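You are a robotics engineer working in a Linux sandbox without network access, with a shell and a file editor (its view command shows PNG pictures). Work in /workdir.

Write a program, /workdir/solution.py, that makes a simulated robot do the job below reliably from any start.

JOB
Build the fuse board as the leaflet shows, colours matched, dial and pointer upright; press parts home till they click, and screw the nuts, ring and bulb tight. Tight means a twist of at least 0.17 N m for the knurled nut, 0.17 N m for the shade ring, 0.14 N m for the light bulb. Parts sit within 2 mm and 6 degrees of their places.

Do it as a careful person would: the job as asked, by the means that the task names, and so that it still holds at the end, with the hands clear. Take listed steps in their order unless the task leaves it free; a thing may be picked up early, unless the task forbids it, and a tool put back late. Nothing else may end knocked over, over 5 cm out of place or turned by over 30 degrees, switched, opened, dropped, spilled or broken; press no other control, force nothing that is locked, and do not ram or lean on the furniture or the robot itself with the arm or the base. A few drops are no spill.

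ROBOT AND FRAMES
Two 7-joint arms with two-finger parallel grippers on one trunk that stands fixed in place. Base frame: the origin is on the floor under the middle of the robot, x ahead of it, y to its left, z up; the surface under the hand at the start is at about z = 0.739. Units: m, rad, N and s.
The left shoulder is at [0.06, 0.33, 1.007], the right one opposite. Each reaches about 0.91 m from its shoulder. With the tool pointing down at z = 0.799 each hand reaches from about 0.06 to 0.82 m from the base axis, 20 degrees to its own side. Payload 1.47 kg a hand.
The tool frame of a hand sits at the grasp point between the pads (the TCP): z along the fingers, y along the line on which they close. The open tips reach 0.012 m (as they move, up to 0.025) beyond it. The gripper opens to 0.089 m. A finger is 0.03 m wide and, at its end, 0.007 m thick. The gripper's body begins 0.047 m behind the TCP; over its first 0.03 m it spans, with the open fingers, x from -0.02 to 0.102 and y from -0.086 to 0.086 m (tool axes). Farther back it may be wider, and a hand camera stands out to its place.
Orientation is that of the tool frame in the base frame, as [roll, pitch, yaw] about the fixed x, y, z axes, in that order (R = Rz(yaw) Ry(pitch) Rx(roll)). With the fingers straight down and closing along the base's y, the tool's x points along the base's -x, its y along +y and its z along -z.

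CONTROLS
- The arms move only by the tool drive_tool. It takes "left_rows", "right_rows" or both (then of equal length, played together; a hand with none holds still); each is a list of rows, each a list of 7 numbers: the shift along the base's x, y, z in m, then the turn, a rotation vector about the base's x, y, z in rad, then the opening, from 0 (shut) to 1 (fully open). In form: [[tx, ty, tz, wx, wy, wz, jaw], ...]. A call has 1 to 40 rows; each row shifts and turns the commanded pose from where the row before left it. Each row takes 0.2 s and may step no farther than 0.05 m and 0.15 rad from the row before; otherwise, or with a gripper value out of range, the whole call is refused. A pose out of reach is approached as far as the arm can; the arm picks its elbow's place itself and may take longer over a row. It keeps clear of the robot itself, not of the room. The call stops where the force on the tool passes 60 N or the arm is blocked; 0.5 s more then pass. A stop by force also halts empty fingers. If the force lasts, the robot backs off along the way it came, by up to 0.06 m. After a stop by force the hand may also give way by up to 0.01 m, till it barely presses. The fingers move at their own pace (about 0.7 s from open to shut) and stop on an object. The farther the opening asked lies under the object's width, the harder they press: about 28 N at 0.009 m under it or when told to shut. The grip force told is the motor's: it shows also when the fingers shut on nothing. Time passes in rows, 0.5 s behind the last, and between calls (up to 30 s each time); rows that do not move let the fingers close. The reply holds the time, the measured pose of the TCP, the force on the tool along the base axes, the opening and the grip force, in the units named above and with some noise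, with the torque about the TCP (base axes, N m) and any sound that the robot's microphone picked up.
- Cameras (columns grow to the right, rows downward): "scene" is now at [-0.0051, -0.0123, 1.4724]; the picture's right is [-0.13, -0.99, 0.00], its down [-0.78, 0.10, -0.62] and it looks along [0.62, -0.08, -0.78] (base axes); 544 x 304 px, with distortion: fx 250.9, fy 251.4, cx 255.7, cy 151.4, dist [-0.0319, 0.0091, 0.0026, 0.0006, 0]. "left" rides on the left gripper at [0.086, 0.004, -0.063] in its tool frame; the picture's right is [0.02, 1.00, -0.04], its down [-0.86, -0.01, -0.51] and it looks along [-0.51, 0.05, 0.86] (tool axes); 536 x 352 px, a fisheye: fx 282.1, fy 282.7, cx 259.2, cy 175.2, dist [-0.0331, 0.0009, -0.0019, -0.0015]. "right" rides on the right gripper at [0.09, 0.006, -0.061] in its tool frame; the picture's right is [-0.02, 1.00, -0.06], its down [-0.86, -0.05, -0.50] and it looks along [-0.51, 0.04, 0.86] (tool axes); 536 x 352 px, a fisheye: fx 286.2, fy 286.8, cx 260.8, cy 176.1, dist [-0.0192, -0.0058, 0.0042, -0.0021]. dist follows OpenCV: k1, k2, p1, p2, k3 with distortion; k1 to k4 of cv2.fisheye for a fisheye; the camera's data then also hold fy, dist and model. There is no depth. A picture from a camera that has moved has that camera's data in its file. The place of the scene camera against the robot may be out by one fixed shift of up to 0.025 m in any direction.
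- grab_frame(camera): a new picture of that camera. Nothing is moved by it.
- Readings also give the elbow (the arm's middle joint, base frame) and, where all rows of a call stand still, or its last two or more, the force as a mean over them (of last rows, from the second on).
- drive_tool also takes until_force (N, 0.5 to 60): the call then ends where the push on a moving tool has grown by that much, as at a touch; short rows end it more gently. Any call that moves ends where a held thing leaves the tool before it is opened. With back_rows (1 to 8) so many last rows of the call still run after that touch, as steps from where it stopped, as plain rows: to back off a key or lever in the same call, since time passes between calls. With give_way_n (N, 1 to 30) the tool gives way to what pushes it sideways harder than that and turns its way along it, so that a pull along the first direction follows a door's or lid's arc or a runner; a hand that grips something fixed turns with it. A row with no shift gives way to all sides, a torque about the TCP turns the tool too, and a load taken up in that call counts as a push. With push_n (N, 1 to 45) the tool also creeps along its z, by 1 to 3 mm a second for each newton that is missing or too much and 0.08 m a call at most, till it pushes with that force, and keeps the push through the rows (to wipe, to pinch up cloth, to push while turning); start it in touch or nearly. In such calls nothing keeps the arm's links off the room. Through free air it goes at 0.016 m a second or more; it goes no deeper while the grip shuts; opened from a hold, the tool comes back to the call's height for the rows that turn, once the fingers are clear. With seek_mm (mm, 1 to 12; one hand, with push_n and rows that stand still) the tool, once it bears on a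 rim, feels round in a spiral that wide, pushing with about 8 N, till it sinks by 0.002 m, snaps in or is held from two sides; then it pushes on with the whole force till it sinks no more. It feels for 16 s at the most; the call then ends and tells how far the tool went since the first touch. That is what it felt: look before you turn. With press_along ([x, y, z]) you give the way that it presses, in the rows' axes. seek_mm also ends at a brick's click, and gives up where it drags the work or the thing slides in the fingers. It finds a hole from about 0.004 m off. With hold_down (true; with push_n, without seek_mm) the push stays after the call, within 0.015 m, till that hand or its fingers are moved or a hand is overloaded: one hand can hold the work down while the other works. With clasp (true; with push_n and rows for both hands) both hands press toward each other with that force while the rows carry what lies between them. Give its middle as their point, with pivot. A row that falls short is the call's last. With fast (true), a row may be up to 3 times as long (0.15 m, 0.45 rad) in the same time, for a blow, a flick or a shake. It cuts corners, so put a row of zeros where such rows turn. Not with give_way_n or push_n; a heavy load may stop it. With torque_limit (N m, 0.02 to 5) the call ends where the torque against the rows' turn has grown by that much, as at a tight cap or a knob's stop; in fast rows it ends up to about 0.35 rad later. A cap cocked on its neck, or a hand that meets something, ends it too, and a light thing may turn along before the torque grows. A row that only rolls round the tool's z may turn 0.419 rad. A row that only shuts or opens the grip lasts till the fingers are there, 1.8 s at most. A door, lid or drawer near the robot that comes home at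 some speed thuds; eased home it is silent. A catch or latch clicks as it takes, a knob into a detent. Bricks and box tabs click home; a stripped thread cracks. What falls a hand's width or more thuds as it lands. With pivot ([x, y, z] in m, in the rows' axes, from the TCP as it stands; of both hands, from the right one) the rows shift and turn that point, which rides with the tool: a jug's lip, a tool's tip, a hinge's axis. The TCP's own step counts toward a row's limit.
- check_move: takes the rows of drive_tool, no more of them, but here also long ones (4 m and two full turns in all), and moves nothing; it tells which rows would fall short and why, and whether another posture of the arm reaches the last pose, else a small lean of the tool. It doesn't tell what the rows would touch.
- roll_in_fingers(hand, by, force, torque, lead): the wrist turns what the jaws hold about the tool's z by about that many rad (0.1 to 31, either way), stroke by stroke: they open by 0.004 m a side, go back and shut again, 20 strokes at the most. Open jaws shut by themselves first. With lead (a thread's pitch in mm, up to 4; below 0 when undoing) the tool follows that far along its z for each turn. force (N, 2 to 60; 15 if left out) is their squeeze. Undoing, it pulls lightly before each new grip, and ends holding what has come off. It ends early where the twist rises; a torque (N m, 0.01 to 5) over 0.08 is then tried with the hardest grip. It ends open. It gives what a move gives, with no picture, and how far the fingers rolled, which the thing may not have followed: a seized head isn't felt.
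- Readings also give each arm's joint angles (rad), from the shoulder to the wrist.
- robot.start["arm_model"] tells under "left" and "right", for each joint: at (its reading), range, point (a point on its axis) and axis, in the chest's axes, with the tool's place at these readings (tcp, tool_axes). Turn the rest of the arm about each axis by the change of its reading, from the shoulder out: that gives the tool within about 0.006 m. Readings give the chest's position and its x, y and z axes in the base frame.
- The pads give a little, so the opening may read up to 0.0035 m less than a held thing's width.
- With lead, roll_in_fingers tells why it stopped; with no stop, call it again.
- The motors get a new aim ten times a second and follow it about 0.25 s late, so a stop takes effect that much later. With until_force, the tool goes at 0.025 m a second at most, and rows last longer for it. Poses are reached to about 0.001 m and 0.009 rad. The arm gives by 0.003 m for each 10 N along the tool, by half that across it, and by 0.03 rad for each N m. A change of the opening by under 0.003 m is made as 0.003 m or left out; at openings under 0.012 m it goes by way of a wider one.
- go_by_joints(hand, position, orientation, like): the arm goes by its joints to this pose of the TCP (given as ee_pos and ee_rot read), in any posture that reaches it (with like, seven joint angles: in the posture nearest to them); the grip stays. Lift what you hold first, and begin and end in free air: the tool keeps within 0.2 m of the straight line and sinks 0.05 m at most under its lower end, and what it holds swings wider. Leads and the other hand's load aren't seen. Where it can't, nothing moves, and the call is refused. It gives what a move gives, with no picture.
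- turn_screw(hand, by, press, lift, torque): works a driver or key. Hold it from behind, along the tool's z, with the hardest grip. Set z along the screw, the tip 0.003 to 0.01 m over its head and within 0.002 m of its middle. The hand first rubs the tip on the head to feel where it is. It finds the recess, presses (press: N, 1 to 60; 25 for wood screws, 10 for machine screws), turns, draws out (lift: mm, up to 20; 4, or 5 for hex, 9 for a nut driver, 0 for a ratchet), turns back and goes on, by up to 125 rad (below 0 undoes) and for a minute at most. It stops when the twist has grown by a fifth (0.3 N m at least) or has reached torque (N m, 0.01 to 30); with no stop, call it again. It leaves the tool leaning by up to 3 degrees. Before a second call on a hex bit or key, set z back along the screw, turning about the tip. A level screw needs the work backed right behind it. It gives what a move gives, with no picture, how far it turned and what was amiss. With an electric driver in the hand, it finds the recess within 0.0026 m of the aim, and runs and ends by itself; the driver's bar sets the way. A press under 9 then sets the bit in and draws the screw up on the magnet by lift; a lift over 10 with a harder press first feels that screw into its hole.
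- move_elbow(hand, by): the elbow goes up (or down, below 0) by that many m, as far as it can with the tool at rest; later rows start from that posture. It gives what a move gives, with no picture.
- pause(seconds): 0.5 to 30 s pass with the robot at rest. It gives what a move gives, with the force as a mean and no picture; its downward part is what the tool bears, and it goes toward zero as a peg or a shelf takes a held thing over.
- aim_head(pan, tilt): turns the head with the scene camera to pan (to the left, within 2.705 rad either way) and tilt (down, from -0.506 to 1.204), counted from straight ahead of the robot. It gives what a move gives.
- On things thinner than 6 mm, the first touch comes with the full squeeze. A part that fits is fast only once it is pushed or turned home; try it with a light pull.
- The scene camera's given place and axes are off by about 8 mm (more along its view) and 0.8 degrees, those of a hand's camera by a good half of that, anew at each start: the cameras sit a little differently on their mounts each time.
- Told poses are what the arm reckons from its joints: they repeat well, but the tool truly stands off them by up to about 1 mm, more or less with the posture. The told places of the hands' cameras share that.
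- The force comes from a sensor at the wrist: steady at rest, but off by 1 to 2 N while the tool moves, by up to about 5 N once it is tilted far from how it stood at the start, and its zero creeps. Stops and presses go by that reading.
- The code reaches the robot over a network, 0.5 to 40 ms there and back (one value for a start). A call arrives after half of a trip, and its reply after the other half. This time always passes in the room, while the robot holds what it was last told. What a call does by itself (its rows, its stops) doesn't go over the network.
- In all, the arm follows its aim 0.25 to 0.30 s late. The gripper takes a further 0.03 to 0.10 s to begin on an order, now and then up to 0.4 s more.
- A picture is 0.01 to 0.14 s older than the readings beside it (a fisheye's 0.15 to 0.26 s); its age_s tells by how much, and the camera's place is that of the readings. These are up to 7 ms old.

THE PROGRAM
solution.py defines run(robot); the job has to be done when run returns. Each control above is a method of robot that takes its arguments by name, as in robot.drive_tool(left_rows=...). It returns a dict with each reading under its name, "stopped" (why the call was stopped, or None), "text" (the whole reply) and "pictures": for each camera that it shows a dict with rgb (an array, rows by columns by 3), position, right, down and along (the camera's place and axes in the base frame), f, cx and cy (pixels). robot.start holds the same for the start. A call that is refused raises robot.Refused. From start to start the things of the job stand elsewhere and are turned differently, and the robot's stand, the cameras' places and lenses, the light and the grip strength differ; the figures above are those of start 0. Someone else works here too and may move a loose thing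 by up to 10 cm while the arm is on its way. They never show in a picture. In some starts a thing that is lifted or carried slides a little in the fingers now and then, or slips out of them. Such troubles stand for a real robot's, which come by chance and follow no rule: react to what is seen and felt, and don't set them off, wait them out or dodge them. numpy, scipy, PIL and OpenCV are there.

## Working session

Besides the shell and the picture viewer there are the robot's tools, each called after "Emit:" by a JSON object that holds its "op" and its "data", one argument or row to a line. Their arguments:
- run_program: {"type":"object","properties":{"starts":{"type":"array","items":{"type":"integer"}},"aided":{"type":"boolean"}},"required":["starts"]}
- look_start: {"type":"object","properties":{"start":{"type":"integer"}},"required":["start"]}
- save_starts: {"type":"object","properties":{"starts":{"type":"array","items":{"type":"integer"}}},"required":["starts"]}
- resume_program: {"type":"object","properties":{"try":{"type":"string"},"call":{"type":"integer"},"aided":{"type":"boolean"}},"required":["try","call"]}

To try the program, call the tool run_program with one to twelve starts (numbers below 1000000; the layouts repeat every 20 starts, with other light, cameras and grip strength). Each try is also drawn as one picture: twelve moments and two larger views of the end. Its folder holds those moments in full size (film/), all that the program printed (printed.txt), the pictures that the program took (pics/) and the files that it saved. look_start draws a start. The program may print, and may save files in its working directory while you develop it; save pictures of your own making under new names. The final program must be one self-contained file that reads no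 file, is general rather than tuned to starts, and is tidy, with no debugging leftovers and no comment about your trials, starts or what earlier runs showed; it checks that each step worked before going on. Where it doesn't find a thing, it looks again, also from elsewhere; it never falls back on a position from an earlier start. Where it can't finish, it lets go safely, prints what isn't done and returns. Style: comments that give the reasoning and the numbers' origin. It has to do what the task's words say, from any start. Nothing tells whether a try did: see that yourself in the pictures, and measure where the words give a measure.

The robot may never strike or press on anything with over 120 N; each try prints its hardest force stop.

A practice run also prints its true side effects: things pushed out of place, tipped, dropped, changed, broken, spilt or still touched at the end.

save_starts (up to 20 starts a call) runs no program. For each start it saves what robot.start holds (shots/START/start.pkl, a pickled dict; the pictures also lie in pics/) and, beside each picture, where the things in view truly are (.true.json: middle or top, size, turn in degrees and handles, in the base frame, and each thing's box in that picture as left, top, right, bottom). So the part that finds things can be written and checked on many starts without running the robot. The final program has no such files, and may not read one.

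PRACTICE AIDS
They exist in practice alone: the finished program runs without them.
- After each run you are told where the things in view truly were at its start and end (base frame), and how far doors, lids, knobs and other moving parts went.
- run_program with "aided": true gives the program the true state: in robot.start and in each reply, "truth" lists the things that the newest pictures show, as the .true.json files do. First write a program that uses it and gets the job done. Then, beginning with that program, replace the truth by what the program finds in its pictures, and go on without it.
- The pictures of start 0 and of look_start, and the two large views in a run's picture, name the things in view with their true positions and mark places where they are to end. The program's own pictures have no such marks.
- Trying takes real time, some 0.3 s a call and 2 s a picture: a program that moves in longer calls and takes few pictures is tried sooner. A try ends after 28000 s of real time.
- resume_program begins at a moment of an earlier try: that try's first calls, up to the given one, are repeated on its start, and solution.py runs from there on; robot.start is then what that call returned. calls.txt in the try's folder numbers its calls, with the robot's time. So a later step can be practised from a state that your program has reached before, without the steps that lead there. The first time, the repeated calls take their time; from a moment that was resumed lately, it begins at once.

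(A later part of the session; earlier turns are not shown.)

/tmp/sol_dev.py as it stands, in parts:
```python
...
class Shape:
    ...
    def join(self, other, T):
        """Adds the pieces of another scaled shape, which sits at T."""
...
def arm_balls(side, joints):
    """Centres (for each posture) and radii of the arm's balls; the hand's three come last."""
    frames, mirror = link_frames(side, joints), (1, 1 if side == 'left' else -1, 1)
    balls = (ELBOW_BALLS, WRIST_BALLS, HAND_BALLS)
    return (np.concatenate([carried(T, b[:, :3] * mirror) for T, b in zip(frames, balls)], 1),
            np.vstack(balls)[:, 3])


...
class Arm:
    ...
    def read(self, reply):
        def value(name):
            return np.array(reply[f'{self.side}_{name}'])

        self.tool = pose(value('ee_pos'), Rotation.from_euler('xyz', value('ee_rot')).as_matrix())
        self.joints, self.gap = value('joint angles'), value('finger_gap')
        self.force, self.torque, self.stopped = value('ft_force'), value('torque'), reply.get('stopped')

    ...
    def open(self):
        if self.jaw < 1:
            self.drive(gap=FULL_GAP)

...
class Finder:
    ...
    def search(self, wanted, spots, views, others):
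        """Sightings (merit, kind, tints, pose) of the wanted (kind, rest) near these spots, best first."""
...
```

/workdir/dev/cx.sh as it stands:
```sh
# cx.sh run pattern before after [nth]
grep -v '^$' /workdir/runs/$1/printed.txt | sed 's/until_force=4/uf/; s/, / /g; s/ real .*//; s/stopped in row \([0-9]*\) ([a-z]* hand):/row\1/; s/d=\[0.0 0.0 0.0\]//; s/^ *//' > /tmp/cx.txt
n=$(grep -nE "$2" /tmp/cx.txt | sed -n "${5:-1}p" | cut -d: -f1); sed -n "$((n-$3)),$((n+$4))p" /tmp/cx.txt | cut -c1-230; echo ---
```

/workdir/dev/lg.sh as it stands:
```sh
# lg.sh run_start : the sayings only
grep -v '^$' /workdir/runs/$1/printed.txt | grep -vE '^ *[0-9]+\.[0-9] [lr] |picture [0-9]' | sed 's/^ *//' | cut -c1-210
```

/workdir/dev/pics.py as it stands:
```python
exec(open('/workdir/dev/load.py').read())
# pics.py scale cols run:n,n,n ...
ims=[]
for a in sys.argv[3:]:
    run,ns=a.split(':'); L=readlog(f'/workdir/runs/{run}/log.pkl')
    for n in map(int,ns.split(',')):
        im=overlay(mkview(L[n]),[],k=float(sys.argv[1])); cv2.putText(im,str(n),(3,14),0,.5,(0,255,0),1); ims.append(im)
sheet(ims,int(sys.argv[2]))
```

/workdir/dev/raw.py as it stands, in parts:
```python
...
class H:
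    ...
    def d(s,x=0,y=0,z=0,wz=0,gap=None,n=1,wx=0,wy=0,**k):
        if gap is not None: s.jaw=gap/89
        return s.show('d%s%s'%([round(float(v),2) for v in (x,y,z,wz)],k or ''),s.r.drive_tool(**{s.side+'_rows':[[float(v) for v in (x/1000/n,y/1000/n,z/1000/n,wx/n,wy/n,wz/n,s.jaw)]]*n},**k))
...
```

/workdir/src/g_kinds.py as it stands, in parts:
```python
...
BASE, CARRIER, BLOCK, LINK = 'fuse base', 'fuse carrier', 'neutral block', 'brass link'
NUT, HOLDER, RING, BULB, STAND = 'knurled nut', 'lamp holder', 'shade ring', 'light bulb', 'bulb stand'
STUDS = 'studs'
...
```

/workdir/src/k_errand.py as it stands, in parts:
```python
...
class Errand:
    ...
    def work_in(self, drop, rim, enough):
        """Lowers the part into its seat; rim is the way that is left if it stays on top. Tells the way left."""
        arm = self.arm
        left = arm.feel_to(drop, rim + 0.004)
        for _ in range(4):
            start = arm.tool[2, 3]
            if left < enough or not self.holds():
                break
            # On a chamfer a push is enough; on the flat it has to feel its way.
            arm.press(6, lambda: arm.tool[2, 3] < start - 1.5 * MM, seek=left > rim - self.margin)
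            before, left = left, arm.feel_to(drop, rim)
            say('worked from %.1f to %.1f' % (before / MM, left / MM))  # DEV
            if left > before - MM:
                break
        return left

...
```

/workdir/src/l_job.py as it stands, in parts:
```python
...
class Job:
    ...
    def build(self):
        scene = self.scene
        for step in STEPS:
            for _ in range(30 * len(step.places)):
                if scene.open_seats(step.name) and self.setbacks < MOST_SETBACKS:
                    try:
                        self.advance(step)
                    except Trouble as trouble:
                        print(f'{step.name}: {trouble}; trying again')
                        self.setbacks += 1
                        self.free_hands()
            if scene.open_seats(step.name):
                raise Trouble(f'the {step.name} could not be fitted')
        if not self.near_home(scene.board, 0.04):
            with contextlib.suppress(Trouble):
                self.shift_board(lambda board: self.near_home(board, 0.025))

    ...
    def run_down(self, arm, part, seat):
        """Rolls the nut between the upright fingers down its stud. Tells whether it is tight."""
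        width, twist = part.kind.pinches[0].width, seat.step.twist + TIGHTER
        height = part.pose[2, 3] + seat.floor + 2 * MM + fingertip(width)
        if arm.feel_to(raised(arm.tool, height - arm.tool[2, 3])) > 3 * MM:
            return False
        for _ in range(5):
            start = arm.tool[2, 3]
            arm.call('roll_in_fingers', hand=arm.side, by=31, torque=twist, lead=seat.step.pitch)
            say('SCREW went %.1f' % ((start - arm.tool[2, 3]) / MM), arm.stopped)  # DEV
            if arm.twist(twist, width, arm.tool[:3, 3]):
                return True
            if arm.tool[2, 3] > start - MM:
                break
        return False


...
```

```bash
cd /workdir; for s in 21 22 23 24 26 27 28 30 31 32; do echo $s $(bash dev/lg.sh 030_start$s | awk '/===== knurled/{f=1} /===== lamp holder/{f=0} f' | grep -E 'gauge|worked|insert left|SCREW|PRESS|trying' | sed 's/knurled nut//; s/stopped.*//; s/; trying again//; s/insert //; s/worked from/w/; s/SCREW went/S/; s/PRESS.*end/P/' | cut -c1-40 | head -24| tr '\n' '|'); done; bash dev/lg.sh 030_start28 | awk '/===== knurled/{f=1} f' | grep -v '^@\|=====' | sed 's/TRUE.*//; s/{.*//' | cut -c1-150 | head -120
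```

```text
21 gauge 0.5|w 7.2 to 7.5|left 7.5 of 8.4|: it slipped out of the fingers|: no grip suited it|: no grip suited it|: no grip suited it|: it is stuck, and the board would come |: it is stuck, and the board would come |: it is stuck, and the board would come |: it is stuck, and the board would come |: it is stuck, and the board would come |gauge 4.3|w 20.5 to 20.4|left 20.4 of 8.4|: it did not go in|gauge 4.7|w 21.0 to 21.0|left 21.0 of 8.4|: it did not go in|gauge 4.3|w 20.8 to 20.7|left 20.7 of 8.4|: it did not go in|
22 : it was not where it had been|: it was not where it had been|: it was not where it had been|: it was not where it had been|gauge 0.6|w 7.2 to 6.7|left 6.7 of 8.4|S 2.0 None|S 2.4 None|S 1.3 the twist at the wrist rose to the|P 0.5 0|gauge -0.0|w 8.4 to 8.0|left 8.0 of 8.4|: it did not go in|gauge 0.8|w 7.5 to 7.3|left 7.3 of 8.4|: it did not go in|gauge 1.0|w 7.5 to 7.3|left 7.3 of 8.4|: it did not go in|gauge 0.3|
23 gauge 0.5|w 6.5 to 6.5|left 6.5 of 8.7|S 1.8 None|S 1.2 the twist at the wrist rose to the|P 1.5 0|gauge 2.5|w 6.3 to 6.3|left 6.3 of 8.7|S 2.0 None|S 1.8 None|S 0.3 the twist at the wrist rose to the|P 1.0 0|
24 gauge 0.5|w 6.9 to 6.9|left 6.9 of 8.5|S 2.4 None|S 2.3 None|S 0.7 the twist at the wrist rose to the|P 0.8 0|gauge 0.8|w 6.9 to 6.9|left 6.9 of 8.5|S 2.9 None|S 2.7 None|S 0.6 the twist at the wrist rose to the|P 0.9 0|
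26 gauge 0.3|w 5.7 to 5.7|left 5.7 of 7.9|S 2.4 None|S 1.4 the twist at the wrist rose to the|P 0.2 0|gauge 0.5|w 5.6 to 5.6|left 5.6 of 7.9|S 1.6 None|S 1.3 None|P 0.2 0|
27 gauge 0.9|w 7.0 to 7.0|left 7.0 of 9.0|S 4.0 None|S 3.0 None|S -0.1 the twist at the wrist rose to th|P 1.6 0|gauge 0.5|w 7.3 to 7.3|left 7.3 of 9.0|S 3.2 None|S 2.8 None|S 1.4 the twist at the wrist rose to the|P 1.4 0|
28 : there is no clear way|: there is no clear way|: there is no clear way|: there is no clear way|gauge 0.3|w 6.0 to 6.0|left 6.0 of 8.5|S 4.1 None|S 1.0 the twist at the wrist rose to the|P 1.6 0|: it slipped out of the fingers|gauge 1.0|: the hand was held up|: it was not where it had been|: it was not where it had been|: it is nowhere to be seen|: it was not where it had been|gauge 0.9|w 8.1 to 5.2|w 5.2 to 4.8|left 4.8 of 8.5|S 3.7 the grip shut on nothing|S 0.0 the jaws are shut, and hold nothin|S 0.0 the jaws are shut, and hold nothin|
30 gauge 0.1|w 5.4 to 5.3|left 5.3 of 7.7|S 2.9 None|S 2.1 the twist at the wrist rose to the|P 1.2 0|: it has slid in the fingers|gauge 0.9|w 5.5 to 5.5|left 5.5 of 7.7|S 3.2 None|S 2.8 the twist at the wrist rose to the|P 1.1 0|
31 gauge -0.2|w 6.6 to 6.6|left 6.6 of 8.5|S 2.5 None|S 1.9 the twist at the wrist rose to the|P 1.0 0|gauge 0.1|w 5.7 to 5.7|left 5.7 of 8.5|S 2.8 None|S 2.1 the twist at the wrist rose to the|P 1.0 0|
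32 gauge 1.1|w 6.8 to 6.6|left 6.6 of 7.9|S 2.5 None|S 1.9 the twist at the wrist rose to the|P 1.1 0|gauge 0.2|w 6.1 to 6.1|left 6.1 of 7.9|S 2.0 None|S 1.0 the twist at the wrist rose to the|P 0.6 0|
plan 1.64 left lean 0>0 w24.7 o36.7 True [0.586  0.1405 0.8279] None
confirm knurled nut 0.68 [0.65 0.73 0.96] rivals [('0.68', 0), ('0.55', 90), ('0.54', 179)] moved [-1.2 -0.3] 
plan 1.56 left lean 0>0 w24.7 o36.7 True [0.586  0.1405 0.8279] None
in hand [0.97 0.82 0.23 0.35 0.19] px 0.9 
REFUSED left 
REFUSED left 
REFUSED left 
set down at -0.0
knurled nut: there is no clear way; trying again
plan 1.56 left lean 0>0 w24.7 o36.7 True [0.586  0.1405 0.8279] None
confirm knurled nut 0.63 [0.6  0.73 0.92] rivals [('0.64', 0), ('0.51', 179), ('0.45', 90)] moved [-0.5 -0.4] 
plan 1.56 left lean 0>0 w24.7 o36.7 True [0.586  0.1405 0.8279] None
in hand [0.95 0.8  0.23 0.33 0.2 ] px 1.1 
REFUSED left 
REFUSED left 
REFUSED left 
set down at 0.2
knurled nut: there is no clear way; trying again
plan 1.74 left lean 0>0 w24.7 o36.7 True [0.586  0.1405 0.8279] None
confirm knurled nut 0.68 [0.92 0.49 1.  ] rivals [('0.69', 0), ('0.58', 179), ('0.56', 90)] moved [-0.3 -0.3] 
plan 1.65 left lean 0>0 w24.7 o36.7 True [0.586  0.1405 0.8279] None
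in hand [1.02 0.87 0.28 0.61 0.18] px 1.5 
REFUSED left 
REFUSED left 
REFUSED left 
set down at -0.0
knurled nut: there is no clear way; trying again
plan 1.84 left lean 0>0 w24.7 o36.7 True [0.586  0.1405 0.8279] None
confirm knurled nut 0.71 [0.9  0.55 1.  ] rivals [('0.71', 0), ('0.62', 90), ('0.56', 179)] moved [-0.4  0.2] 
plan 1.78 left lean 0>0 w24.7 o36.7 True [0.586  0.1405 0.8279] None
in hand [0.76 0.61 0.26 0.14 0.17] px 1.1 
REFUSED left 
REFUSED left 
REFUSED left 
set down at 0.7
knurled nut: there is no clear way; trying again
board found again [0.5939 0.2627]
found lamp holder [0.744  0.0279 0.7307] 0.85 tilt 0
found knurled nut [0.4125 0.1427 0.7307] 0.74 tilt 0
found knurled nut [ 0.4734 -0.0559  0.7307] 0.73 tilt 0
found shade ring [0.6408 0.0076 0.7307] 0.70 tilt 0
found light bulb [ 0.7376 -0.1657  0.7307] 0.67 tilt 78
found bulb stand [ 0.7505 -0.1131  0.7307] 0.58 tilt 0
plan 0.75 left lean 0>0 w24.7 o36.7 True [0.586  0.1412 0.8279] None
confirm knurled nut 0.53 [0.33 0.72 0.98] rivals [('0.54', 0), ('0.38', 90), ('0.37', 179)] moved [ 0.1 -1.2] 
plan 0.58 left lean 0>0 w24.7 o36.7 True [0.586  0.1412 0.8279] None
in hand [0.93 0.78 0.21 0.5  0.2 ] px 1.2 
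in hand [1.   0.85 0.5  0.39 0.3 ] px 0.5 
board moved [ 0.1 -1. ] -0.06 agree 0.75
gauge 0.3
worked from 6.0 to 6.0
insert left 6.0 of 8.5
SCREW went 4.1 None
twists [ 0.01  0.01  0.01  0.    0.01  0.02  0.01 -0.01  0.    0.02  0.01]
SCREW went 1.0 the twist at the wrist rose to the torque asked for
twists [0.29 0.14 0.26 0.33]
board moved [-0.1  0.5] 0.13 agree 0.67
seated 
PRESS knurled nut lean 0 touch 1.6 end 1.6 0
fastened knurled nut None
plan 0.56 right lean 0>0 w24.7 o36.7 True [0.5216 0.1384 0.8279] None
confirm knurled nut 0.68 [0.82 0.57 1.  ] rivals [('0.68', 0), ('0.56', 179), ('0.55', 90)] moved [-0.3 -0.7] 
plan 0.50 right lean 0>0 w24.7 o36.7 True [0.5216 0.1384 0.8279] None
in hand [0.81 0.66 0.24 0.11 0.13] px 0.9 
found knurled nut [0.4015 0.1526 0.7307] 0.69 tilt 0
knurled nut: it slipped out of the fingers; trying again
plan 0.57 right lean 0>0 w24.7 o36.7 True [0.5216 0.1384 0.8279] None
confirm knurled nut 0.53 [0.81 0.32 0.97] rivals [('0.54', 90), ('0.54', 179), ('0.46', 0)] moved [-0.1  0.1] 
plan 0.47 right lean 0>0 w24.7 o36.7 True [0.5216 0.1384 0.8279] None
in hand [0.36 0.38 0.13 0.34 0.09] px 3.7 
in hand [0.72 0.57 0.55 0.19 0.17] px 0.8 
board moved [-0.1 -0.3] 0.02 agree 0.74
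gauge 1.0
knurled nut: the hand was held up; trying again
plan 0.61 right lean 0>0 w24.7 o36.7 True [0.5215 0.1381 0.8279] None
confirm knurled nut 0.02 [0.01 0.03 1.  ] rivals [('0.08', 90)] moved [0.1 0.1] 
board found again [0.594  0.2629]
found lamp holder [0.7442 0.0278 0.7307] 0.82 tilt 0
found shade ring [0.6407 0.0072 0.7307] 0.68 tilt 0
found light bulb [ 0.7386 -0.1675  0.7307] 0.60 tilt 78
found bulb stand [ 0.7502 -0.1148  0.7307] 0.59 tilt 0
found knurled nut [ 0.691  -0.729   0.7307] 0.32 tilt 90
knurled nut: it was not where it had been; trying again
plan 5.81 right lean 15>56 w17.9 o23.9 False [ 0.3339 -0.0181  0.7664] None
confirm knurled nut 0.26 [0.27 0.34 0.77] rivals [('0.26', 90), ('0.23', 179), ('0.21', 0)] moved [-1.2  1.3] 
board found again [0.5938 0.2628]
found lamp holder [0.7439 0.0273 0.7307] 0.86 tilt 0
found shade ring [0.6405 0.0069 0.7307] 0.69 tilt 0
found light bulb [ 0.7373 -0.166   0.7307] 0.67 tilt 78
found bulb stand [ 0.7509 -0.1145  0.7307] 0.57 tilt 0
knurled nut: it was not where it had been; trying again
board found again [0.5938 0.2628]
found shade ring [0.6407 0.0073 0.7307] 0.72 tilt 0
found light bulb [ 0.7375 -0.1659  0.7307] 0.67 tilt 78
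found lamp holder [0.7415 0.027  0.7307] 0.67 tilt 0
found bulb stand [ 0.7508 -0.1146  0.7307] 0.60 tilt 0
knurled nut: it is nowhere to be seen; trying again
board found again [0.5939 0.2628]
found lamp holder [0.7439 0.0276 0.7307] 0.81 tilt 0
found light bulb [ 0.7391 -0.1659  0.7307] 0.62 tilt 78
found bulb stand [ 0.7507 -0.1145  0.7307] 0.56 tilt 0
found knurled nut [ 0.2184 -0.5191  0.7307] 0.51 tilt 0
found shade ring [0.6447 0.0108 0.7307] 0.46 tilt 0
plan 2.98 right lean -8>-8 w24.7 o30.7 False [0.3214 0.0024 0.7625] None
confirm knurled nut 0.02 [0.05 0.04 0.05] rivals [] moved [-0.5 -0.5] 
board found again [0.5939 0.2626]
found lamp holder [0.7441 0.0275 0.7307] 0.82 tilt 0
found shade ring [0.6407 0.0072 0.7307] 0.70 tilt 0
found light bulb [ 0.7391 -0.1672  0.7307] 0.64 tilt 78
found bulb stand [ 0.7501 -0.1145  0.7307] 0.58 tilt 0
found knurled nut [0.5214 0.1389 0.801 ] 0.33 tilt 0
knurled nut: it was not where it had been; trying again
plan 2.60 right lean 0>0 w24.7 o36.7 False [0.32   0.     0.7677] None
confirm knurled nut 0.42 [0.61 0.46 0.66] rivals [] moved [-0.7  0.9] 
plan 2.44 right lean 0>0 w24.7 o36.7 False [0.32   0.     0.7677] None
set down at -4.1
plan 0.72 right lean 0>0 w24.7 o36.7 True [0.5214 0.1389 0.8279] None
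confirm knurled nut 0.23 [0.4  0.15 0.81] rivals [('0.63', 90), ('0.61', 179), ('0.60', 0)] moved [8. 4.] 
plan 0.71 right lean 0>0 w24.7 o36.7 True [0.5214 0.1389 0.8279] None
in hand [0.38 0.56 0.17 0.63 0.14] px 11.2 
```

```bash
cd /workdir; bash dev/cx.sh 030_start28 'nut: the hand was held up' 24 4 | cut -c1-130;  bash dev/lg.sh 030_start28 | awk '/===== knurled/{f=1} f' | grep -v '^@\|=====\|found [lsb]\|board found' | sed 's/TRUE.*//; s/{.*//' | cut -c1-130 | sed -n '96,150p'; cat > t.py <<'E'
import pickle,sys,numpy as np,glob,collections
def readlog(path):
    out=[]
    with open(path,'rb') as f:
        while True:
            try: out.append(pickle.load(f))
            except (EOFError,pickle.UnpicklingError): return out
c=collections.Counter()
for p in glob.glob('runs/030*/tape.pkl'):
    for it in readlog(p):
        if it[0]=='go_by_joints' and isinstance(it[2],str): c[it[2][:260]]+=1
for k,v in c.most_common(8): print(v,k)
E
python3 t.py
```

```text
1575.6 r drive  [401.8 152.9 846.8] F [-1.1 0.6 0.4] g88.8 
picture 121
confirm knurled nut 0.53 [0.81 0.32 0.97] rivals [('0.54' 90) ('0.54' 179) ('0.46' 0)] moved [-0.1  0.1] TRUE-est(tool) [ 94.9 157
plan 0.47 right lean 0>0 w24.7 o36.7 True [0.5216 0.1384 0.8279] None
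1577.0 r drive d=[-0.4 -0.2 -0.1] [401.1 152.2 846.5] F [-0.8 0.7 0.4] g36.3 
1580.0 r drive uf d=[0.3 0.5 -59.8] [400.6 152.2 786.0] F [-0.7 0.9 0.4] g36.3 
1582.5 r drive uf d=[0.8 0.5 -19.3] [401.7 153.4 767.5] F [-0.9 1.0 0.4] g36.3 
1583.6 r drive  [401.7 153.6 767.8] F [-0.9 1.3 1.2] g27.8 
1584.4 r drive  [401.7 153.6 767.8] F [-0.8 1.4 1.2] g27.8 
picture 122
in hand [0.36 0.38 0.13 0.34 0.09] px 3.7 TRUE-est(tool) [ 98.4 155.6 -62.2] tilt 0 yaw -156.0/-126
1585.7 r drive d=[0.0 0.0 80.0] [401.9 153.1 848.3] F [-0.8 0.9 -0.5] g27.4 
1587.0 r go_by [521.1 138.7 907.8] F [-0.9 0.7 -0.4] g27.4 
1587.8 r drive  [521.7 138.1 907.8] F [-0.7 0.7 -0.2] g27.4 
picture 123
in hand [0.72 0.57 0.55 0.19 0.17] px 0.8 
board moved [-0.1 -0.3] 0.02 agree 0.74
1589.1 r drive d=[32.4 1.7 -39.9] [554.6 140.2 867.8] F [-0.5 1.0 -0.5] g27.4 
1590.8 r drive uf d=[-0.5 -0.4 -25.9] [553.3 140.0 841.7] F [-0.7 0.9 -0.2] g27.4 
1592.3 r drive uf d=[0.8 -0.2 -7.8] [553.9 140.2 838.9] F [-0.6 0.9 0.5] g27.4 row4 FORCE
gauge 1.0
1593.4 r drive  [553.9 140.3 838.9] F [-0.9 0.9 0.5] g27.4 
1594.3 r drive d=[0.0 0.0 12.0] [553.6 140.4 852.2] F [-0.5 1.0 1.4] g3.7 
1594.9 r drive d=[-31.8 -1.7 -2.1] [549.4 139.3 850.1] F [-0.9 1.1 0.0] g0.0 row1 the held thing left the tool
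knurled nut: the hand was held up; trying again
1596.1 r drive d=[0.0 0.0 40.6] [548.8 139.4 891.1] F [-0.9 0.8 0.0] g0.0 
1597.8 r drive  [548.9 139.5 890.7] F [-0.7 0.8 0.3] g88.8 
@ call 1084
===== knurled nut
---
insert left 4.8 of 8.5
SCREW went 3.7 the grip shut on nothing
twists [0.   0.01 0.01 0.01 0.01 0.   0.   0.01 0.01 0.01 0.01]
SCREW went 0.0 the jaws are shut, and hold nothing
twists [ 0.    0.    0.    0.    0.    0.    0.    0.    0.   -0.01  0.  ]
board moved [-0.6  0.1] -0.02 agree 0.72
seated 
SCREW went 0.0 the jaws are shut, and hold nothing
twists [0. 0. 0. 0. 0. 0. 0. 0. 0. 0. 0.]
board moved [-0.2  0. ] -0.0 agree 0.66
seated 
PRESS knurled nut lean 0 touch -3.2 end -3.2 0
knurled nut: it has left its seat; trying again
plan 4.35 right lean 0>0 w24.7 o36.7 False [0.32   0.     0.7667] None
confirm knurled nut 0.36 [0.5  0.47 0.58] rivals [] moved [-0.2 -0.1] 
plan 4.07 right lean 0>0 w24.7 o36.7 False [0.32   0.     0.7667] None
board moved [-0.3  0.5] 0.0 agree 0.78
found knurled nut [0.5323 0.172  0.7711] 0.57 tilt 90
knurled nut: the fingers shut on nothing; trying again
confirm knurled nut 0.69 [0.66 0.71 0.99] rivals [('0.68', 90), ('0.47', 179), ('0.42', 0)] moved [ 0.2 -0.8] 
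confirm knurled nut 0.55 [0.65 0.48 0.98] rivals [('0.55', 90), ('0.07', 0), ('0.00', 179)] moved [-0.8  0.1] 
knurled nut: no grip suited it; trying again
found knurled nut [0.5323 0.1714 0.7711] 0.63 tilt 90
confirm knurled nut 0.66 [0.67 0.66 0.99] rivals [('0.66', 90), ('0.48', 0), ('0.47', 179)] moved [0.3 0.1] 
confirm knurled nut 0.50 [0.5  0.51 0.99] rivals [('0.39', 179), ('0.25', 90), ('0.00', 0)] moved [-0.7  0.3] 
knurled nut: no grip suited it; trying again
confirm knurled nut 0.65 [0.67 0.65 0.99] rivals [('0.45', 90), ('0.45', 179), ('0.35', 0)] moved [0.5 0.3] 
confirm knurled nut 0.51 [0.58 0.52 0.91] rivals [('0.50', 90), ('0.41', 0), ('0.37', 179)] moved [-0.7  0.3] 
knurled nut: no grip suited it; trying again
confirm knurled nut 0.59 [0.68 0.55 0.96] rivals [('0.43', 90), ('0.38', 0), ('0.38', 179)] moved [-1.  -0.9] 
confirm knurled nut 0.59 [0.62 0.6  0.95] rivals [('0.47', 90), ('0.38', 179), ('0.00', 0)] moved [1.7 0.4] 
knurled nut: no grip suited it; trying again
confirm knurled nut 0.67 [0.63 0.7  0.99] rivals [('0.45', 90), ('0.42', 179), ('0.37', 0)] moved [-0.4 -0.4] 
confirm knurled nut 0.52 [0.6  0.53 0.88] rivals [('0.43', 90), ('0.40', 0), ('0.38', 179)] moved [-0.4  0. ] 
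knurled nut: no grip suited it; trying again
confirm knurled nut 0.67 [0.69 0.66 1.  ] rivals [('0.67', 90), ('0.48', 179), ('0.40', 0)] moved [ 0.9 -1.3] 
confirm knurled nut 0.61 [0.51 0.7  0.99] rivals [('0.41', 179), ('0.32', 0), ('0.15', 90)] moved [0.1 1.2] 
knurled nut: no grip suited it; trying again
found knurled nut [0.5325 0.1723 0.7711] 0.52 tilt 90
confirm knurled nut 0.66 [0.74 0.7  0.85] rivals [('0.66', 90), ('0.46', 179), ('0.37', 0)] moved [-0.4 -1. ] 
confirm knurled nut 0.65 [0.71 0.64 0.94] rivals [('0.65', 90), ('0.39', 0), ('0.38', 179)] moved [-0.  -0.5] 
knurled nut: no grip suited it; trying again
confirm knurled nut 0.68 [0.73 0.67 0.95] rivals [('0.68', 90), ('0.44', 0), ('0.42', 179)] moved [ 0.3 -0.2] 
confirm knurled nut 0.63 [0.74 0.57 0.95] rivals [('0.63', 90), ('0.42', 179), ('0.37', 0)] moved [-0.1  0.9] 
knurled nut: no grip suited it; trying again
Stopped: the knurled nut could not be fitted.
Not done: knurled nut, lamp holder, shade ring, light bulb
END fuse board [-0.   0.  34.7] yaw 0.0 tilt 0
END neutral block [120.4 -42.9  48.5] yaw 0.0 tilt 0
END brass link [120.4 -43.9  64.4] yaw 0.0 tilt 0
END red-marked fuse base [-55.2 -17.9  53.5] yaw -180.0 tilt 0
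END red-marked fuse carrier [-55.2 -17.9  72.3] yaw -180.0 tilt 0
END pilot lamp [-55.1  68.3  38.6] yaw 123.0 tilt 0
END blue-marked fuse base [  0.4 -17.9  53.5] yaw -1.0 tilt 0
END blue-marked fuse carrier [  0.4 -17.9  73.3] yaw -180.0 tilt 0
37 it found no way there; nothing moved
```

```bash
cd /workdir; cat dev/replay.py; cat > t.py <<'E'
exec(open('/workdir/dev/load.py').read())
import glob
for p in sorted(glob.glob('runs/030*/tape.pkl')):
    last=None; seen=set()
    for it in readlog(p):
        if it[0]=='state': wall=it[2]['bench']['wall']
        elif isinstance(it[2],dict): last=it[2]
        if it[0]=='go_by_joints' and isinstance(it[2],str):
            s=it[1]['hand']; o='left' if s=='right' else 'right'; q0=np.array(last[s+'_joint angles']); q1=np.array(it[1]['like']); qo=np.array(last[o+'_joint angles'])
            out=[]
            for q in (q0,q1):
                c,r=arm_balls(s,q); c=c[0]; oc,orr=arm_balls(o,qo)
                out.append('wall %.0f trunk %.0f other %.0f'%((wall[1]-c@wall[0]-r).min()/MM,(np.linalg.norm(c[:,None]-TRUNK_BALLS[:,:3],axis=2)-r[:,None]-TRUNK_BALLS[:,3]).min()/MM,(np.linalg.norm(c[:,None]-oc[0],axis=2)-r[:,None]-orr).min()/MM))
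            key=(tuple(q0.round(0)),tuple(q1.round(0)))
            if key in seen: continue
            seen.add(key)
            print(p[14:16],last['clock'],s[0],np.round(last[s+'_ee_pos'],2),q0.round(1),out[0],'->',np.round(it[1]['position'],2),q1.round(1),out[1],'g%.0f'%(last[s+'_finger_gap']/MM))
E
python3 t.py | sed 's/  */ /g'
```

```text
# exec this; job=restore('018_start2', time) ; job.advance(job.step) replays from the tape
exec(open('/workdir/dev/load.py').read()); exec(compile(open('/workdir/dev/dev_log.py').read(),'dev_log','exec'))
def log_picture(arm, reply): TRUTH[:]=reply.get('truth',[]); say('picture',arm.robot.pic)
class Diverged(Exception): pass
class Tape:
    class Refused(Exception): pass
    def __init__(s,run,items,n): s.run,s.items,s.start,s.pics,s.n=run,[i for i in items if i[0]!='state'],None,None,n
    def __getattr__(s,control):
        def call(**k):
            c,kk,rep=s.items.pop(0); s.n+=1
            if c!=control: raise Diverged((c,control))
            if isinstance(rep,str): raise s.Refused(rep)
            if c=='grab_frame':
                s.pics=s.pics or readlog(f'/workdir/runs/{s.run}/log.pkl'); s.pic=rep; return s.pics[rep][1]
            return rep
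        return call
def restore(run,t):
    items=readlog(f'/workdir/runs/{run}/tape.pkl'); i=[i for i,x in enumerate(items) if x[0]=='state' and x[1][1]<=t][-1]
    job=job_of(items[i][2],Tape(run,items[i:],items[i][1][0]),pickle.load(open('/workdir/shots/0/start.pkl','rb')))
    print('restored',items[i][1]); return job,[s for s in STEPS if s.name==items[i][1][2]][0]
21 168.8 l [0.47 0.36 0.85] [ 1. 0.6 -1.5 2.4 -1.7 -0.9 -1.9] wall 14 trunk 138 other 410 -> [ 0.32 -0.08 0.91] [ 1.8 0.3 -1.2 2.3 1.4 1.3 -2.3] wall 195 trunk 58 other 315 g29
21 168.8 l [0.47 0.36 0.85] [ 1. 0.6 -1.5 2.4 -1.7 -0.9 -1.9] wall 14 trunk 138 other 410 -> [0.42 0.16 1.04] [-0.4 -0.4 0.7 2.1 0.2 1.3 -1.4] wall 119 trunk 94 other 404 g29
21 168.8 l [0.47 0.36 0.85] [ 1. 0.6 -1.5 2.4 -1.7 -0.9 -1.9] wall 14 trunk 138 other 410 -> [0.52 0.35 1.06] [-0.5 -0.5 0.6 2.4 -0.3 0.7 -2.2] wall 130 trunk 78 other 388 g29
21 194.8 l [0.47 0.36 0.85] [ 0.9 0.7 -1.5 2.3 -1.9 -1. -1.7] wall 17 trunk 146 other 414 -> [ 0.3 -0.06 0.95] [-0. -0.4 0.8 2.6 1.8 0.9 -2.1] wall 123 trunk 80 other 335 g29
21 194.8 l [0.47 0.36 0.85] [ 0.9 0.7 -1.5 2.3 -1.9 -1. -1.7] wall 17 trunk 146 other 414 -> [ 0.27 -0.01 1.04] [ 0.3 -0.7 0.3 2.7 1.5 1. -1.8] wall 39 trunk 74 other 331 g29
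21 220.2 l [0.47 0.36 0.85] [ 0.6 0.3 -1. 2.2 -2.3 -0.7 -1.4] wall 18 trunk 154 other 477 -> [0.51 0.26 1.06] [-0.3 -0.5 0.5 2.4 -0. 0.7 -2.1] wall 117 trunk 89 other 399 g29
21 220.2 l [0.47 0.36 0.85] [ 0.6 0.3 -1. 2.2 -2.3 -0.7 -1.4] wall 18 trunk 154 other 477 -> [0.47 0.36 0.91] [-0.9 -0.4 0.8 2.6 0.7 0.7 2.1] wall 71 trunk 72 other 380 g29
21 244.6 l [0.47 0.37 0.85] [ 0.5 0.3 -0.9 2.2 -2.3 -0.7 -1.5] wall 7 trunk 154 other 485 -> [0.52 0.27 1.06] [-0.4 -0.5 0.5 2.4 -0. 0.7 -2.2] wall 119 trunk 88 other 397 g29
21 244.6 l [0.47 0.37 0.85] [ 0.5 0.3 -0.9 2.2 -2.3 -0.7 -1.5] wall 7 trunk 154 other 485 -> [0.57 0.26 0.98] [-1. -0.3 1.2 2.3 -0. 0.4 -2.1] wall 148 trunk 80 other 386 g29
21 1375.6 l [0.35 0.43 0.95] [-0.3 -0.5 0.6 2.7 2.4 -0.6 -1.4] wall 61 trunk 75 other 401 -> [0.41 0.25 0.96] [ 0. -0.7 0.4 2.8 -0.2 0.7 1.1] wall 83 trunk 99 other 415 g89
22 2612.9 l [0.64 0.45 0.85] [ 0.3 0.6 -0.5 1.7 0. 0.9 -1.7] wall 114 trunk 153 other 501 -> [ 0.67 -0.07 0.9 ] [ 0.8 0.9 -0.4 1.1 0.5 1.1 2.4] wall 276 trunk 151 other 407 g42
24 1068.6 r [ 0.33 -0.01 0.85] [ 0.5 0.1 0. 2.4 1.1 1.1 -2.4] wall 471 trunk 150 other 300 -> [ 0.33 -0.01 0.86] [0.6 0. 0. 2.5 0.9 0.9 1. ] wall 469 trunk 143 other 321 g64
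26 469.9 r [ 0.72 -0.36 0.85] [ 0. 1. 0. 0.8 -0.2 1.5 -0.9] wall 841 trunk 150 other 523 -> [0.6 0.16 0.89] [0.7 1. 0. 0.8 0.2 1.2 2. ] wall 390 trunk 150 other 320 g33
26 472.3 r [ 0.71 -0.09 0.87] [ 0.4 1. -0. 0.8 0. 1.4 0.5] wall 623 trunk 150 other 444 -> [0.6 0.16 0.89] [0.7 1. 0. 0.8 0.2 1.2 2. ] wall 390 trunk 150 other 320 g33
26 515.7 r [ 0.73 -0.36 0.86] [ 0. 1. 0. 0.8 -0.2 1.5 -0.9] wall 840 trunk 150 other 525 -> [0.6 0.16 0.89] [0.7 1. 0. 0.8 0.2 1.2 2. ] wall 390 trunk 150 other 321 g33
26 705.7 l [0.8 0.41 0.87] [ 0. 1. -0.4 1. 0.5 1. 2.5] wall 93 trunk 151 other 589 -> [0.68 0.19 0.89] [ 0.6 0.8 -0.4 1.3 0. 1.2 -1.4] wall 248 trunk 152 other 446 g51
27 331.3 l [0.66 0.35 0.86] [ 0.2 0.7 -0.5 1.5 0.6 1.2 1. ] wall 9 trunk 152 other 530 -> [ 0.32 -0.01 0.86] [ 1.5 0.4 -1. 2.4 1.4 1.4 -2.6] wall 194 trunk 74 other 366 g31
28 679.1 l [0.81 0.55 0.94] [-0. 0.9 -0.4 0.9 -0. 0.9 -2.4] wall 193 trunk 151 other 601 -> [ 0.34 -0.14 0.84] [ 1.3 0.9 -0.4 1.1 0.2 1.7 -0.1] wall 568 trunk 31 other 156 g40
28 1182.2 l [0.41 0.14 0.85] [ 1. 0.5 -0.6 1.9 -2.8 -0.9 -1.7] wall 417 trunk 116 other 390 -> [0.59 0.14 0.91] [ 1. 0.4 -0.7 1.8 0.3 1.1 1.5] wall 406 trunk 121 other 397 g25
28 1233.5 l [0.41 0.14 0.85] [ 1. 0.5 -0.7 1.9 -2.8 -0.9 0.3] wall 424 trunk 110 other 383 -> [0.59 0.14 0.91] [ 1. 0.4 -0.7 1.8 0.3 1.1 1.7] wall 406 trunk 121 other 398 g25
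28 1258.9 l [0.41 0.14 0.85] [ 1.1 0.5 -0.8 1.9 -2.7 -0.9 2.1] wall 432 trunk 101 other 374 -> [0.59 0.14 0.91] [ 1. 0.4 -0.7 1.8 0.3 1.1 1.5] wall 406 trunk 121 other 398 g25
```

```bash
cd /workdir; cat > dev/grips.py <<'E'
import sys,glob,re,collections,numpy as np
M=collections.defaultdict(list); G=collections.defaultdict(list)
for r in sys.argv[1:]:
  for p in sorted(glob.glob(f'/workdir/runs/{r}_*/printed.txt')):
    for blk in open(p).read().split('===== ')[1:]:
        name=blk.split('\n')[0]; plans=re.findall(r'plan .* w([\d.]+) o[\d.]+ (True|False)',blk)
        if not plans: continue
        w=float(plans[-1][0]); tail=blk[blk.rindex('plan '):]; bad=re.search(r': (.*); trying',blk); tag='' if not bad else '!'+bad.group(1).split()[-1 if 'fingers' not in bad.group(1) else 2][:5]
        m=re.search(r'until_force.*\n[ \d.]+ [lr] drive d=\[0.0, 0.0, 0.0\].* g([\d.]+)',tail)
        if m: G[name,round(w/3)].append((round(float(m.group(1))-w,1),tag))
        m=re.search(r'in hand \[(.*?)\] px ([\d.]+)',tail)
        if m: M[name].append((max(map(float,m.group(1).split())),float(m.group(2)),tag))
for k,v in M.items(): v.sort(); print(k,len(v),'med %.2f'%v[len(v)//2][0],' '.join('%.2f/%.0f%s'%x for x in v[:7]))
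H=collections.defaultdict(list)
for k,v in G.items(): H[k[0]]+=v
for k,v in H.items(): v.sort(); print(k,len(v),' '.join('%.1f%s'%x for x in v[:4]),'..',v[len(v)//2][0],'..',' '.join('%.1f%s'%x for x in v[-8:]))
E
python3 dev/grips.py 030
```

```text
cable bush 20 med 0.77 0.44/1 0.64/1 0.64/1 0.66/1 0.68/1 0.69/1 0.69/1
pilot lamp 31 med 0.81 0.62/1 0.67/2 0.75/0 0.76/0 0.76/1 0.76/1 0.77/1!slid
selector knob 14 med 0.82 0.61/14!plann 0.68/1 0.72/1 0.73/1!short 0.73/2!short 0.74/2!short 0.76/1
voltmeter 12 med 0.84 0.77/1 0.79/1 0.82/0 0.82/2 0.83/1!slid 0.84/1 0.84/1
fuse base 39 med 0.84 0.75/0 0.77/1 0.78/1 0.78/1 0.79/1 0.79/1 0.80/1
fuse carrier 38 med 0.75 0.60/2 0.63/2 0.64/1 0.64/1 0.66/2 0.67/1!out 0.68/1
neutral block 12 med 0.95 0.81/1 0.89/1 0.93/1 0.93/2 0.94/1 0.94/2 0.95/0
brass link 10 med 0.74 0.60/1 0.68/1 0.69/1 0.71/1 0.73/1 0.74/0 0.74/1
knurled nut 36 med 0.75 0.38/4!up 0.52/1!moved 0.53/1!in 0.54/1 0.54/2!in 0.58/1!in 0.59/1!in
lamp holder 9 med 0.87 0.81/2 0.82/0 0.82/1!slid 0.86/0 0.87/0 0.88/2 0.91/1
shade ring 8 med 0.80 0.56/1 0.68/1 0.70/0 0.71/1 0.80/1 0.81/1 0.82/0
light bulb 9 med 0.91 0.72/2 0.75/2!home 0.76/2!slid 0.83/4 0.91/1 0.94/2!home 0.97/2
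cable bush 22 -28.6!shut -1.0 -0.8 -0.8 .. -0.1 .. 0.1 0.2 0.3 0.4 0.5 0.6 0.6 0.7
pilot lamp 80 -29.5!shut -27.3!shut -26.4!shut -1.0 .. -0.1 .. 0.2 0.2 0.2 0.2 0.2!way 0.2!way 2.5 3.3
selector knob 15 0.8 0.9 0.9 0.9 .. 1.1 .. 1.1 1.1 1.2 1.2!plann 1.2!short 1.2!short 1.2!short 1.3
voltmeter 13 -0.3 -0.3!slid -0.2 -0.2!slid .. 0.0 .. -0.1 0.0 0.0 0.0 0.2 0.2 0.2 0.3
fuse base 43 -0.1 -0.1 -0.1 -0.1!slid .. 0.3 .. 0.4 0.4 0.4 0.4 0.4 0.4 0.4!slid 0.5
fuse carrier 100 -39.4!shut -4.7!askew -0.6 -0.6 .. 0.1 .. 0.5 0.5 0.6!short 0.8 3.2 3.6!askew 4.5!way 4.8!askew
neutral block 12 -0.2 -0.2 -0.1 0.0 .. 0.1 .. 0.0 0.0 0.1 0.1 0.1 0.3 0.3!slid 0.3!slid
brass link 10 -0.1 -0.1 0.0 0.1 .. 0.1 .. 0.0 0.1 0.1 0.1 0.1 0.2 0.2 0.4
knurled nut 48 -24.7!shut -0.3 -0.3 -0.2!in .. 0.4 .. 0.6!it 0.6!moved 0.6!out 0.7 0.7 0.7 3.1!up 4.2!out
lamp holder 10 -0.3 -0.2 -0.2!slid 0.2 .. 0.4 .. -0.2!slid 0.2 0.3 0.4 0.5 0.5 0.5 0.5
shade ring 8 -0.7 -0.6 -0.4 0.0 .. 0.0 .. -0.7 -0.6 -0.4 0.0 0.0 0.5 0.6 0.7
light bulb 11 -0.9 -0.8 -0.8 -0.5 .. -0.3 .. -0.5 -0.5!home -0.3!home 0.0 0.1 0.2!slid 1.2 12.4
```

```bash
cd /workdir; cat dev/crop.py | head; python3 dev/pics.py 1.3 2 030_start28:121,122; grep -n -A5 'def draw_nut' src/b_shapes.py
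```

```text
exec(open('/workdir/dev/load.py').read())
# crop.py depth(mm along tool z) half(mm) size cols run:n,n ...
ims=[]
for a in sys.argv[5:]:
    run,ns=a.split(':'); L=readlog(f'/workdir/runs/{run}/log.pkl')
    for n in map(int,ns.split(',')):
        v=mkview(L[n]); im=overlay(v,[],crop=(apply(v.tool,float(sys.argv[1])*MM*Z),float(sys.argv[2])*MM),size=int(sys.argv[3])); cv2.putText(im,run[9:]+':'+str(n),(3,14),0,.5,(0,255,0),1); ims.append(im)
sheet(ims,int(sys.argv[4]))
250:def draw_nut():
251-    s = Shape(2).turned([(7.9, 0), (7.9, 4)], BRASS).hole((0, 0, 0), 3.1, -1)
252-    return s.turned([(12.2, 4), (12.3, 16.8), (11.7, 17.7)], BRASS).hole((0, 0, 17.7), 3.1)
253-
254-
255-def draw_holder():
```

View /workdir/v/a.png

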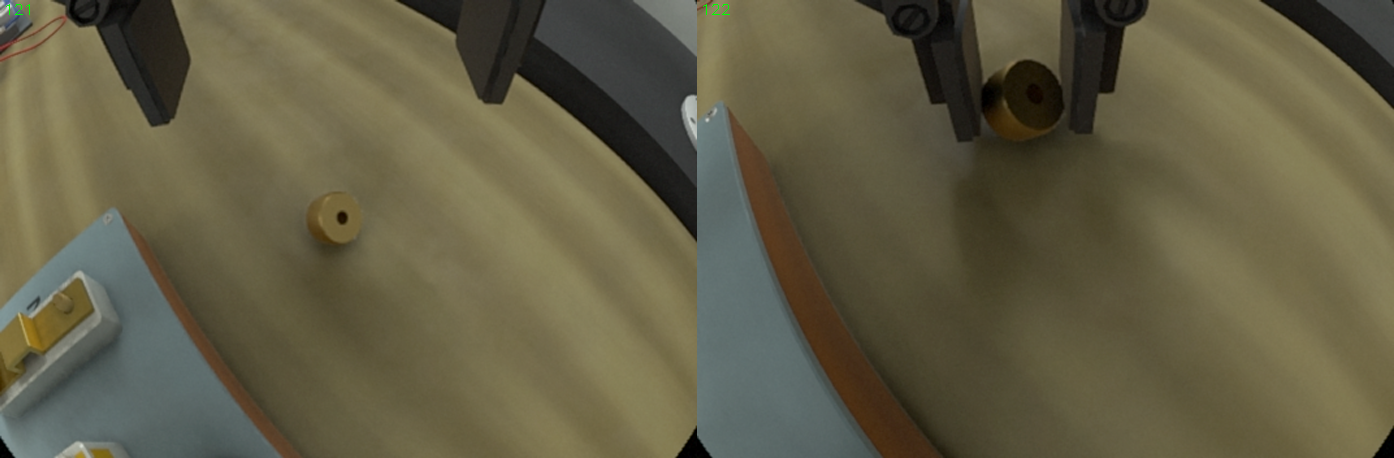

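```bash
cd /workdir; for i in 1 2 3 4; do bash dev/cx.sh 030_start22 'insert left (8.0|7.3|7.4|7.5|7.6|7.7|7.8) of 8.4' 0 4 $i | cut -c1-130; done; bash dev/lg.sh 030_start22 | awk '/===== knurled/{f=1} /===== lamp holder/{f=0} f' | grep -v '^@\|=====\|found [lsb]\|twists' | sed 's/TRUE-est(tool)/T/; s/{.*//; s/knurled //' | cut -c1-140 | head -70
```

```text
insert left 8.0 of 8.4
1827.0 r drive  [590.5 -82.0 842.6] F [-0.8 -1.1 -0.1] g24.5 
1829.2 r drive d=[0.0 0.0 72.0] [590.2 -82.2 913.8] F [-0.3 -0.9 -1.0] g24.5 
1831.9 r go_by [740.3 -167.3 853.9] F [-0.2 -0.8 -0.8] g24.5 
1836.3 r drive uf d=[-0.5 0.0 -71.6] [739.7 -167.5 782.6] F [-0.2 -1.0 -0.8] g24.5 
---
insert left 7.3 of 8.4
1892.9 r drive  [587.3 -82.0 843.2] F [0.2 -1.0 0.0] g24.5 
1895.0 r drive d=[0.0 0.0 72.7] [586.8 -82.2 915.6] F [0.0 -0.7 -1.0] g24.5 
1897.8 r go_by [741.0 -167.0 853.4] F [-0.1 -0.5 -0.9] g24.5 
1901.3 r drive uf d=[-0.5 -0.7 -71.1] [740.6 -167.2 784.0] F [0.0 -0.9 -0.9] g24.5 
---
insert left 7.3 of 8.4
1961.0 r drive  [584.3 -84.3 843.4] F [-0.1 -0.9 -0.7] g25.2 
1962.4 r drive d=[0.0 0.0 72.7] [584.6 -84.4 916.9] F [-0.1 -0.8 -0.8] g25.2 
1965.7 r go_by [740.3 -167.5 854.9] F [0.0 -0.7 -0.7] g25.2 
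1969.2 r drive uf d=[-0.2 0.2 -72.6] [739.9 -167.1 782.2] F [-0.2 -1.0 -0.8] g25.2 
---
---
confirm nut 0.11 [0.16 0.09 0.86] rivals [('0.20', 179), ('0.19', 0), ('0.16', 90)] moved [ 2.  -4.8] T [-242.3  168.3 -127.4] tilt 0 yaw -9
found nut [0.7133 0.1368 0.7384] 0.31 tilt 90
nut: it was not where it had been; trying again
confirm nut 0.31 [0.46 0.23 0.88] rivals [('0.33', 0), ('0.32', 90), ('0.29', 179)] moved [-0.6 -0.2] 
found nut [0.7333 0.0888 0.7384] 0.38 tilt 90
nut: it was not where it had been; trying again
confirm nut 0.33 [0.55 0.25 0.75] rivals [('0.34', 90), ('0.29', 0), ('0.28', 179)] moved [-0.7  0.5] 
found nut [0.767  0.0055 0.7384] 0.40 tilt 90
nut: it was not where it had been; trying again
confirm nut 0.42 [0.55 0.4  0.83] rivals [('0.46', 90), ('0.34', 179), ('0.31', 0)] moved [ 11.3 -25.8] 
confirm nut 0.16 [0.19 0.14 0.93] rivals [('0.31', 90), ('0.10', 0), ('0.08', 179)] moved [ 6.1 -5.2] 
found nut [ 0.7856 -0.0255  0.7384] 0.33 tilt 90
nut: it was not where it had been; trying again
board found again [0.616  0.0594]
found nut [ 0.7402 -0.1665  0.7384] 0.53 tilt 0
found nut [ 0.5967 -0.2893  0.7384] 0.52 tilt 0
plan 0.58 right lean 0>0 w24.6 o36.6 True [ 0.6509 -0.0564  0.8351] None
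confirm nut 0.67 [0.76 0.64 0.95] rivals [('0.68', 0), ('0.60', 90), ('0.57', 179)] moved [-0.8  0.2] T [-0.8 -0.4  0.2] tilt 0 yaw -94.0/-1
plan 0.52 right lean 0>0 w24.6 o36.6 True [ 0.6509 -0.0564  0.8351] None
in hand [0.54 0.39 0.22 0.11 0.15] px 1.0 T [-1.2  0.4  0.5] tilt 0 yaw -94.0/20
in hand [1.06 0.92 0.51 0.66 0.23] px 0.5 
board moved [-0.5 -0.5] -0.14 agree 0.69
gauge 0.6
worked from 7.2 to 6.7
insert left 6.7 of 8.4
SCREW went 2.0 None
SCREW went 2.4 None
SCREW went 1.3 the twist at the wrist rose to the torque asked for
board moved [-0.1 -0.5] -0.09 agree 0.63
seated 
PRESS nut lean 0 touch 0.5 end 0.5 0
fastened nut None
plan 0.64 right lean 0>0 w24.6 o36.6 True [ 0.5903 -0.082   0.8351] None
confirm nut 0.46 [0.32 0.58 1.  ] rivals [('0.47', 0), ('0.37', 179), ('0.28', 90)] moved [-0.3 -0.8] 
plan 0.63 right lean 0>0 w24.6 o36.6 True [ 0.5903 -0.082   0.8351] None
in hand [0.59 0.44 0.28 0.13 0.15] px 1.3 T [-0.1 -0.2 -0.2] tilt 1 yaw 148.0/132
in hand [1.09 0.94 0.23 0.68 0.3 ] px 1.3 
board moved [-0.4  0.3] 0.03 agree 0.68
gauge -0.0
worked from 8.4 to 8.0
insert left 8.0 of 8.4
set down at 0.4
nut: it did not go in; trying again
plan 0.63 right lean 0>0 w24.6 o36.6 True [ 0.59   -0.0817  0.8351] None
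confirm nut 0.44 [0.33 0.53 1.  ] rivals [('0.44', 0), ('0.30', 179), ('0.27', 90)] moved [ 0.7 -0.4] 
plan 0.64 right lean 0>0 w24.6 o36.6 True [ 0.59   -0.0817  0.8351] None
in hand [0.58 0.43 0.29 0.12 0.2 ] px 0.7 T [-0.  -0.5 -0.5] tilt 2 yaw 145.0/129
in hand [1.08 0.93 0.61 0.68 0.3 ] px 0.8 
board moved [-1.9 -1.3] -0.51 agree 0.69
gauge 0.8
worked from 7.5 to 7.3
insert left 7.3 of 8.4
set down at 1.1
nut: it did not go in; trying again
plan 0.83 right lean 0>0 w24.6 o36.6 True [ 0.5869 -0.0828  0.8351] None
confirm nut 0.36 [0.23 0.47 1.  ] rivals [('0.36', 0), ('0.26', 179), ('0.25', 90)] moved [-0.4  0.4] 
plan 0.82 right lean 0>0 w24.6 o36.6 True [ 0.5869 -0.0828  0.8351] None
in hand [0.53 0.38 0.28 0.11 0.15] px 0.9 T [-0.4  0.2 -0.6] tilt 1 yaw 144.0/115
in hand [1.1  0.95 0.24 0.69 0.27] px 1.3 
board moved [-2.3 -2.2] -0.26 agree 0.68
gauge 1.0
worked from 7.5 to 7.3
insert left 7.3 of 8.4
set down at 1.3
nut: it did not go in; trying again
plan 0.73 right lean 0>0 w24.6 o36.6 True [ 0.584  -0.0848  0.8351] None
confirm nut 0.36 [0.25 0.46 1.  ] rivals [('0.36', 0), ('0.25', 179), ('0.23', 90)] moved [-0.4  1. ] 
plan 0.73 right lean 0>0 w24.6 o36.6 True [ 0.584  -0.0848  0.8351] None
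in hand [0.54 0.39 0.27 0.12 0.21] px 1.8 T [-0.1 -0.5 -0.6] tilt 0 yaw 142.0/55
in hand [1.1  0.95 0.21 0.69 0.34] px 1.7 sed: -e expression #1, char 4: invalid usage of line address 0
```

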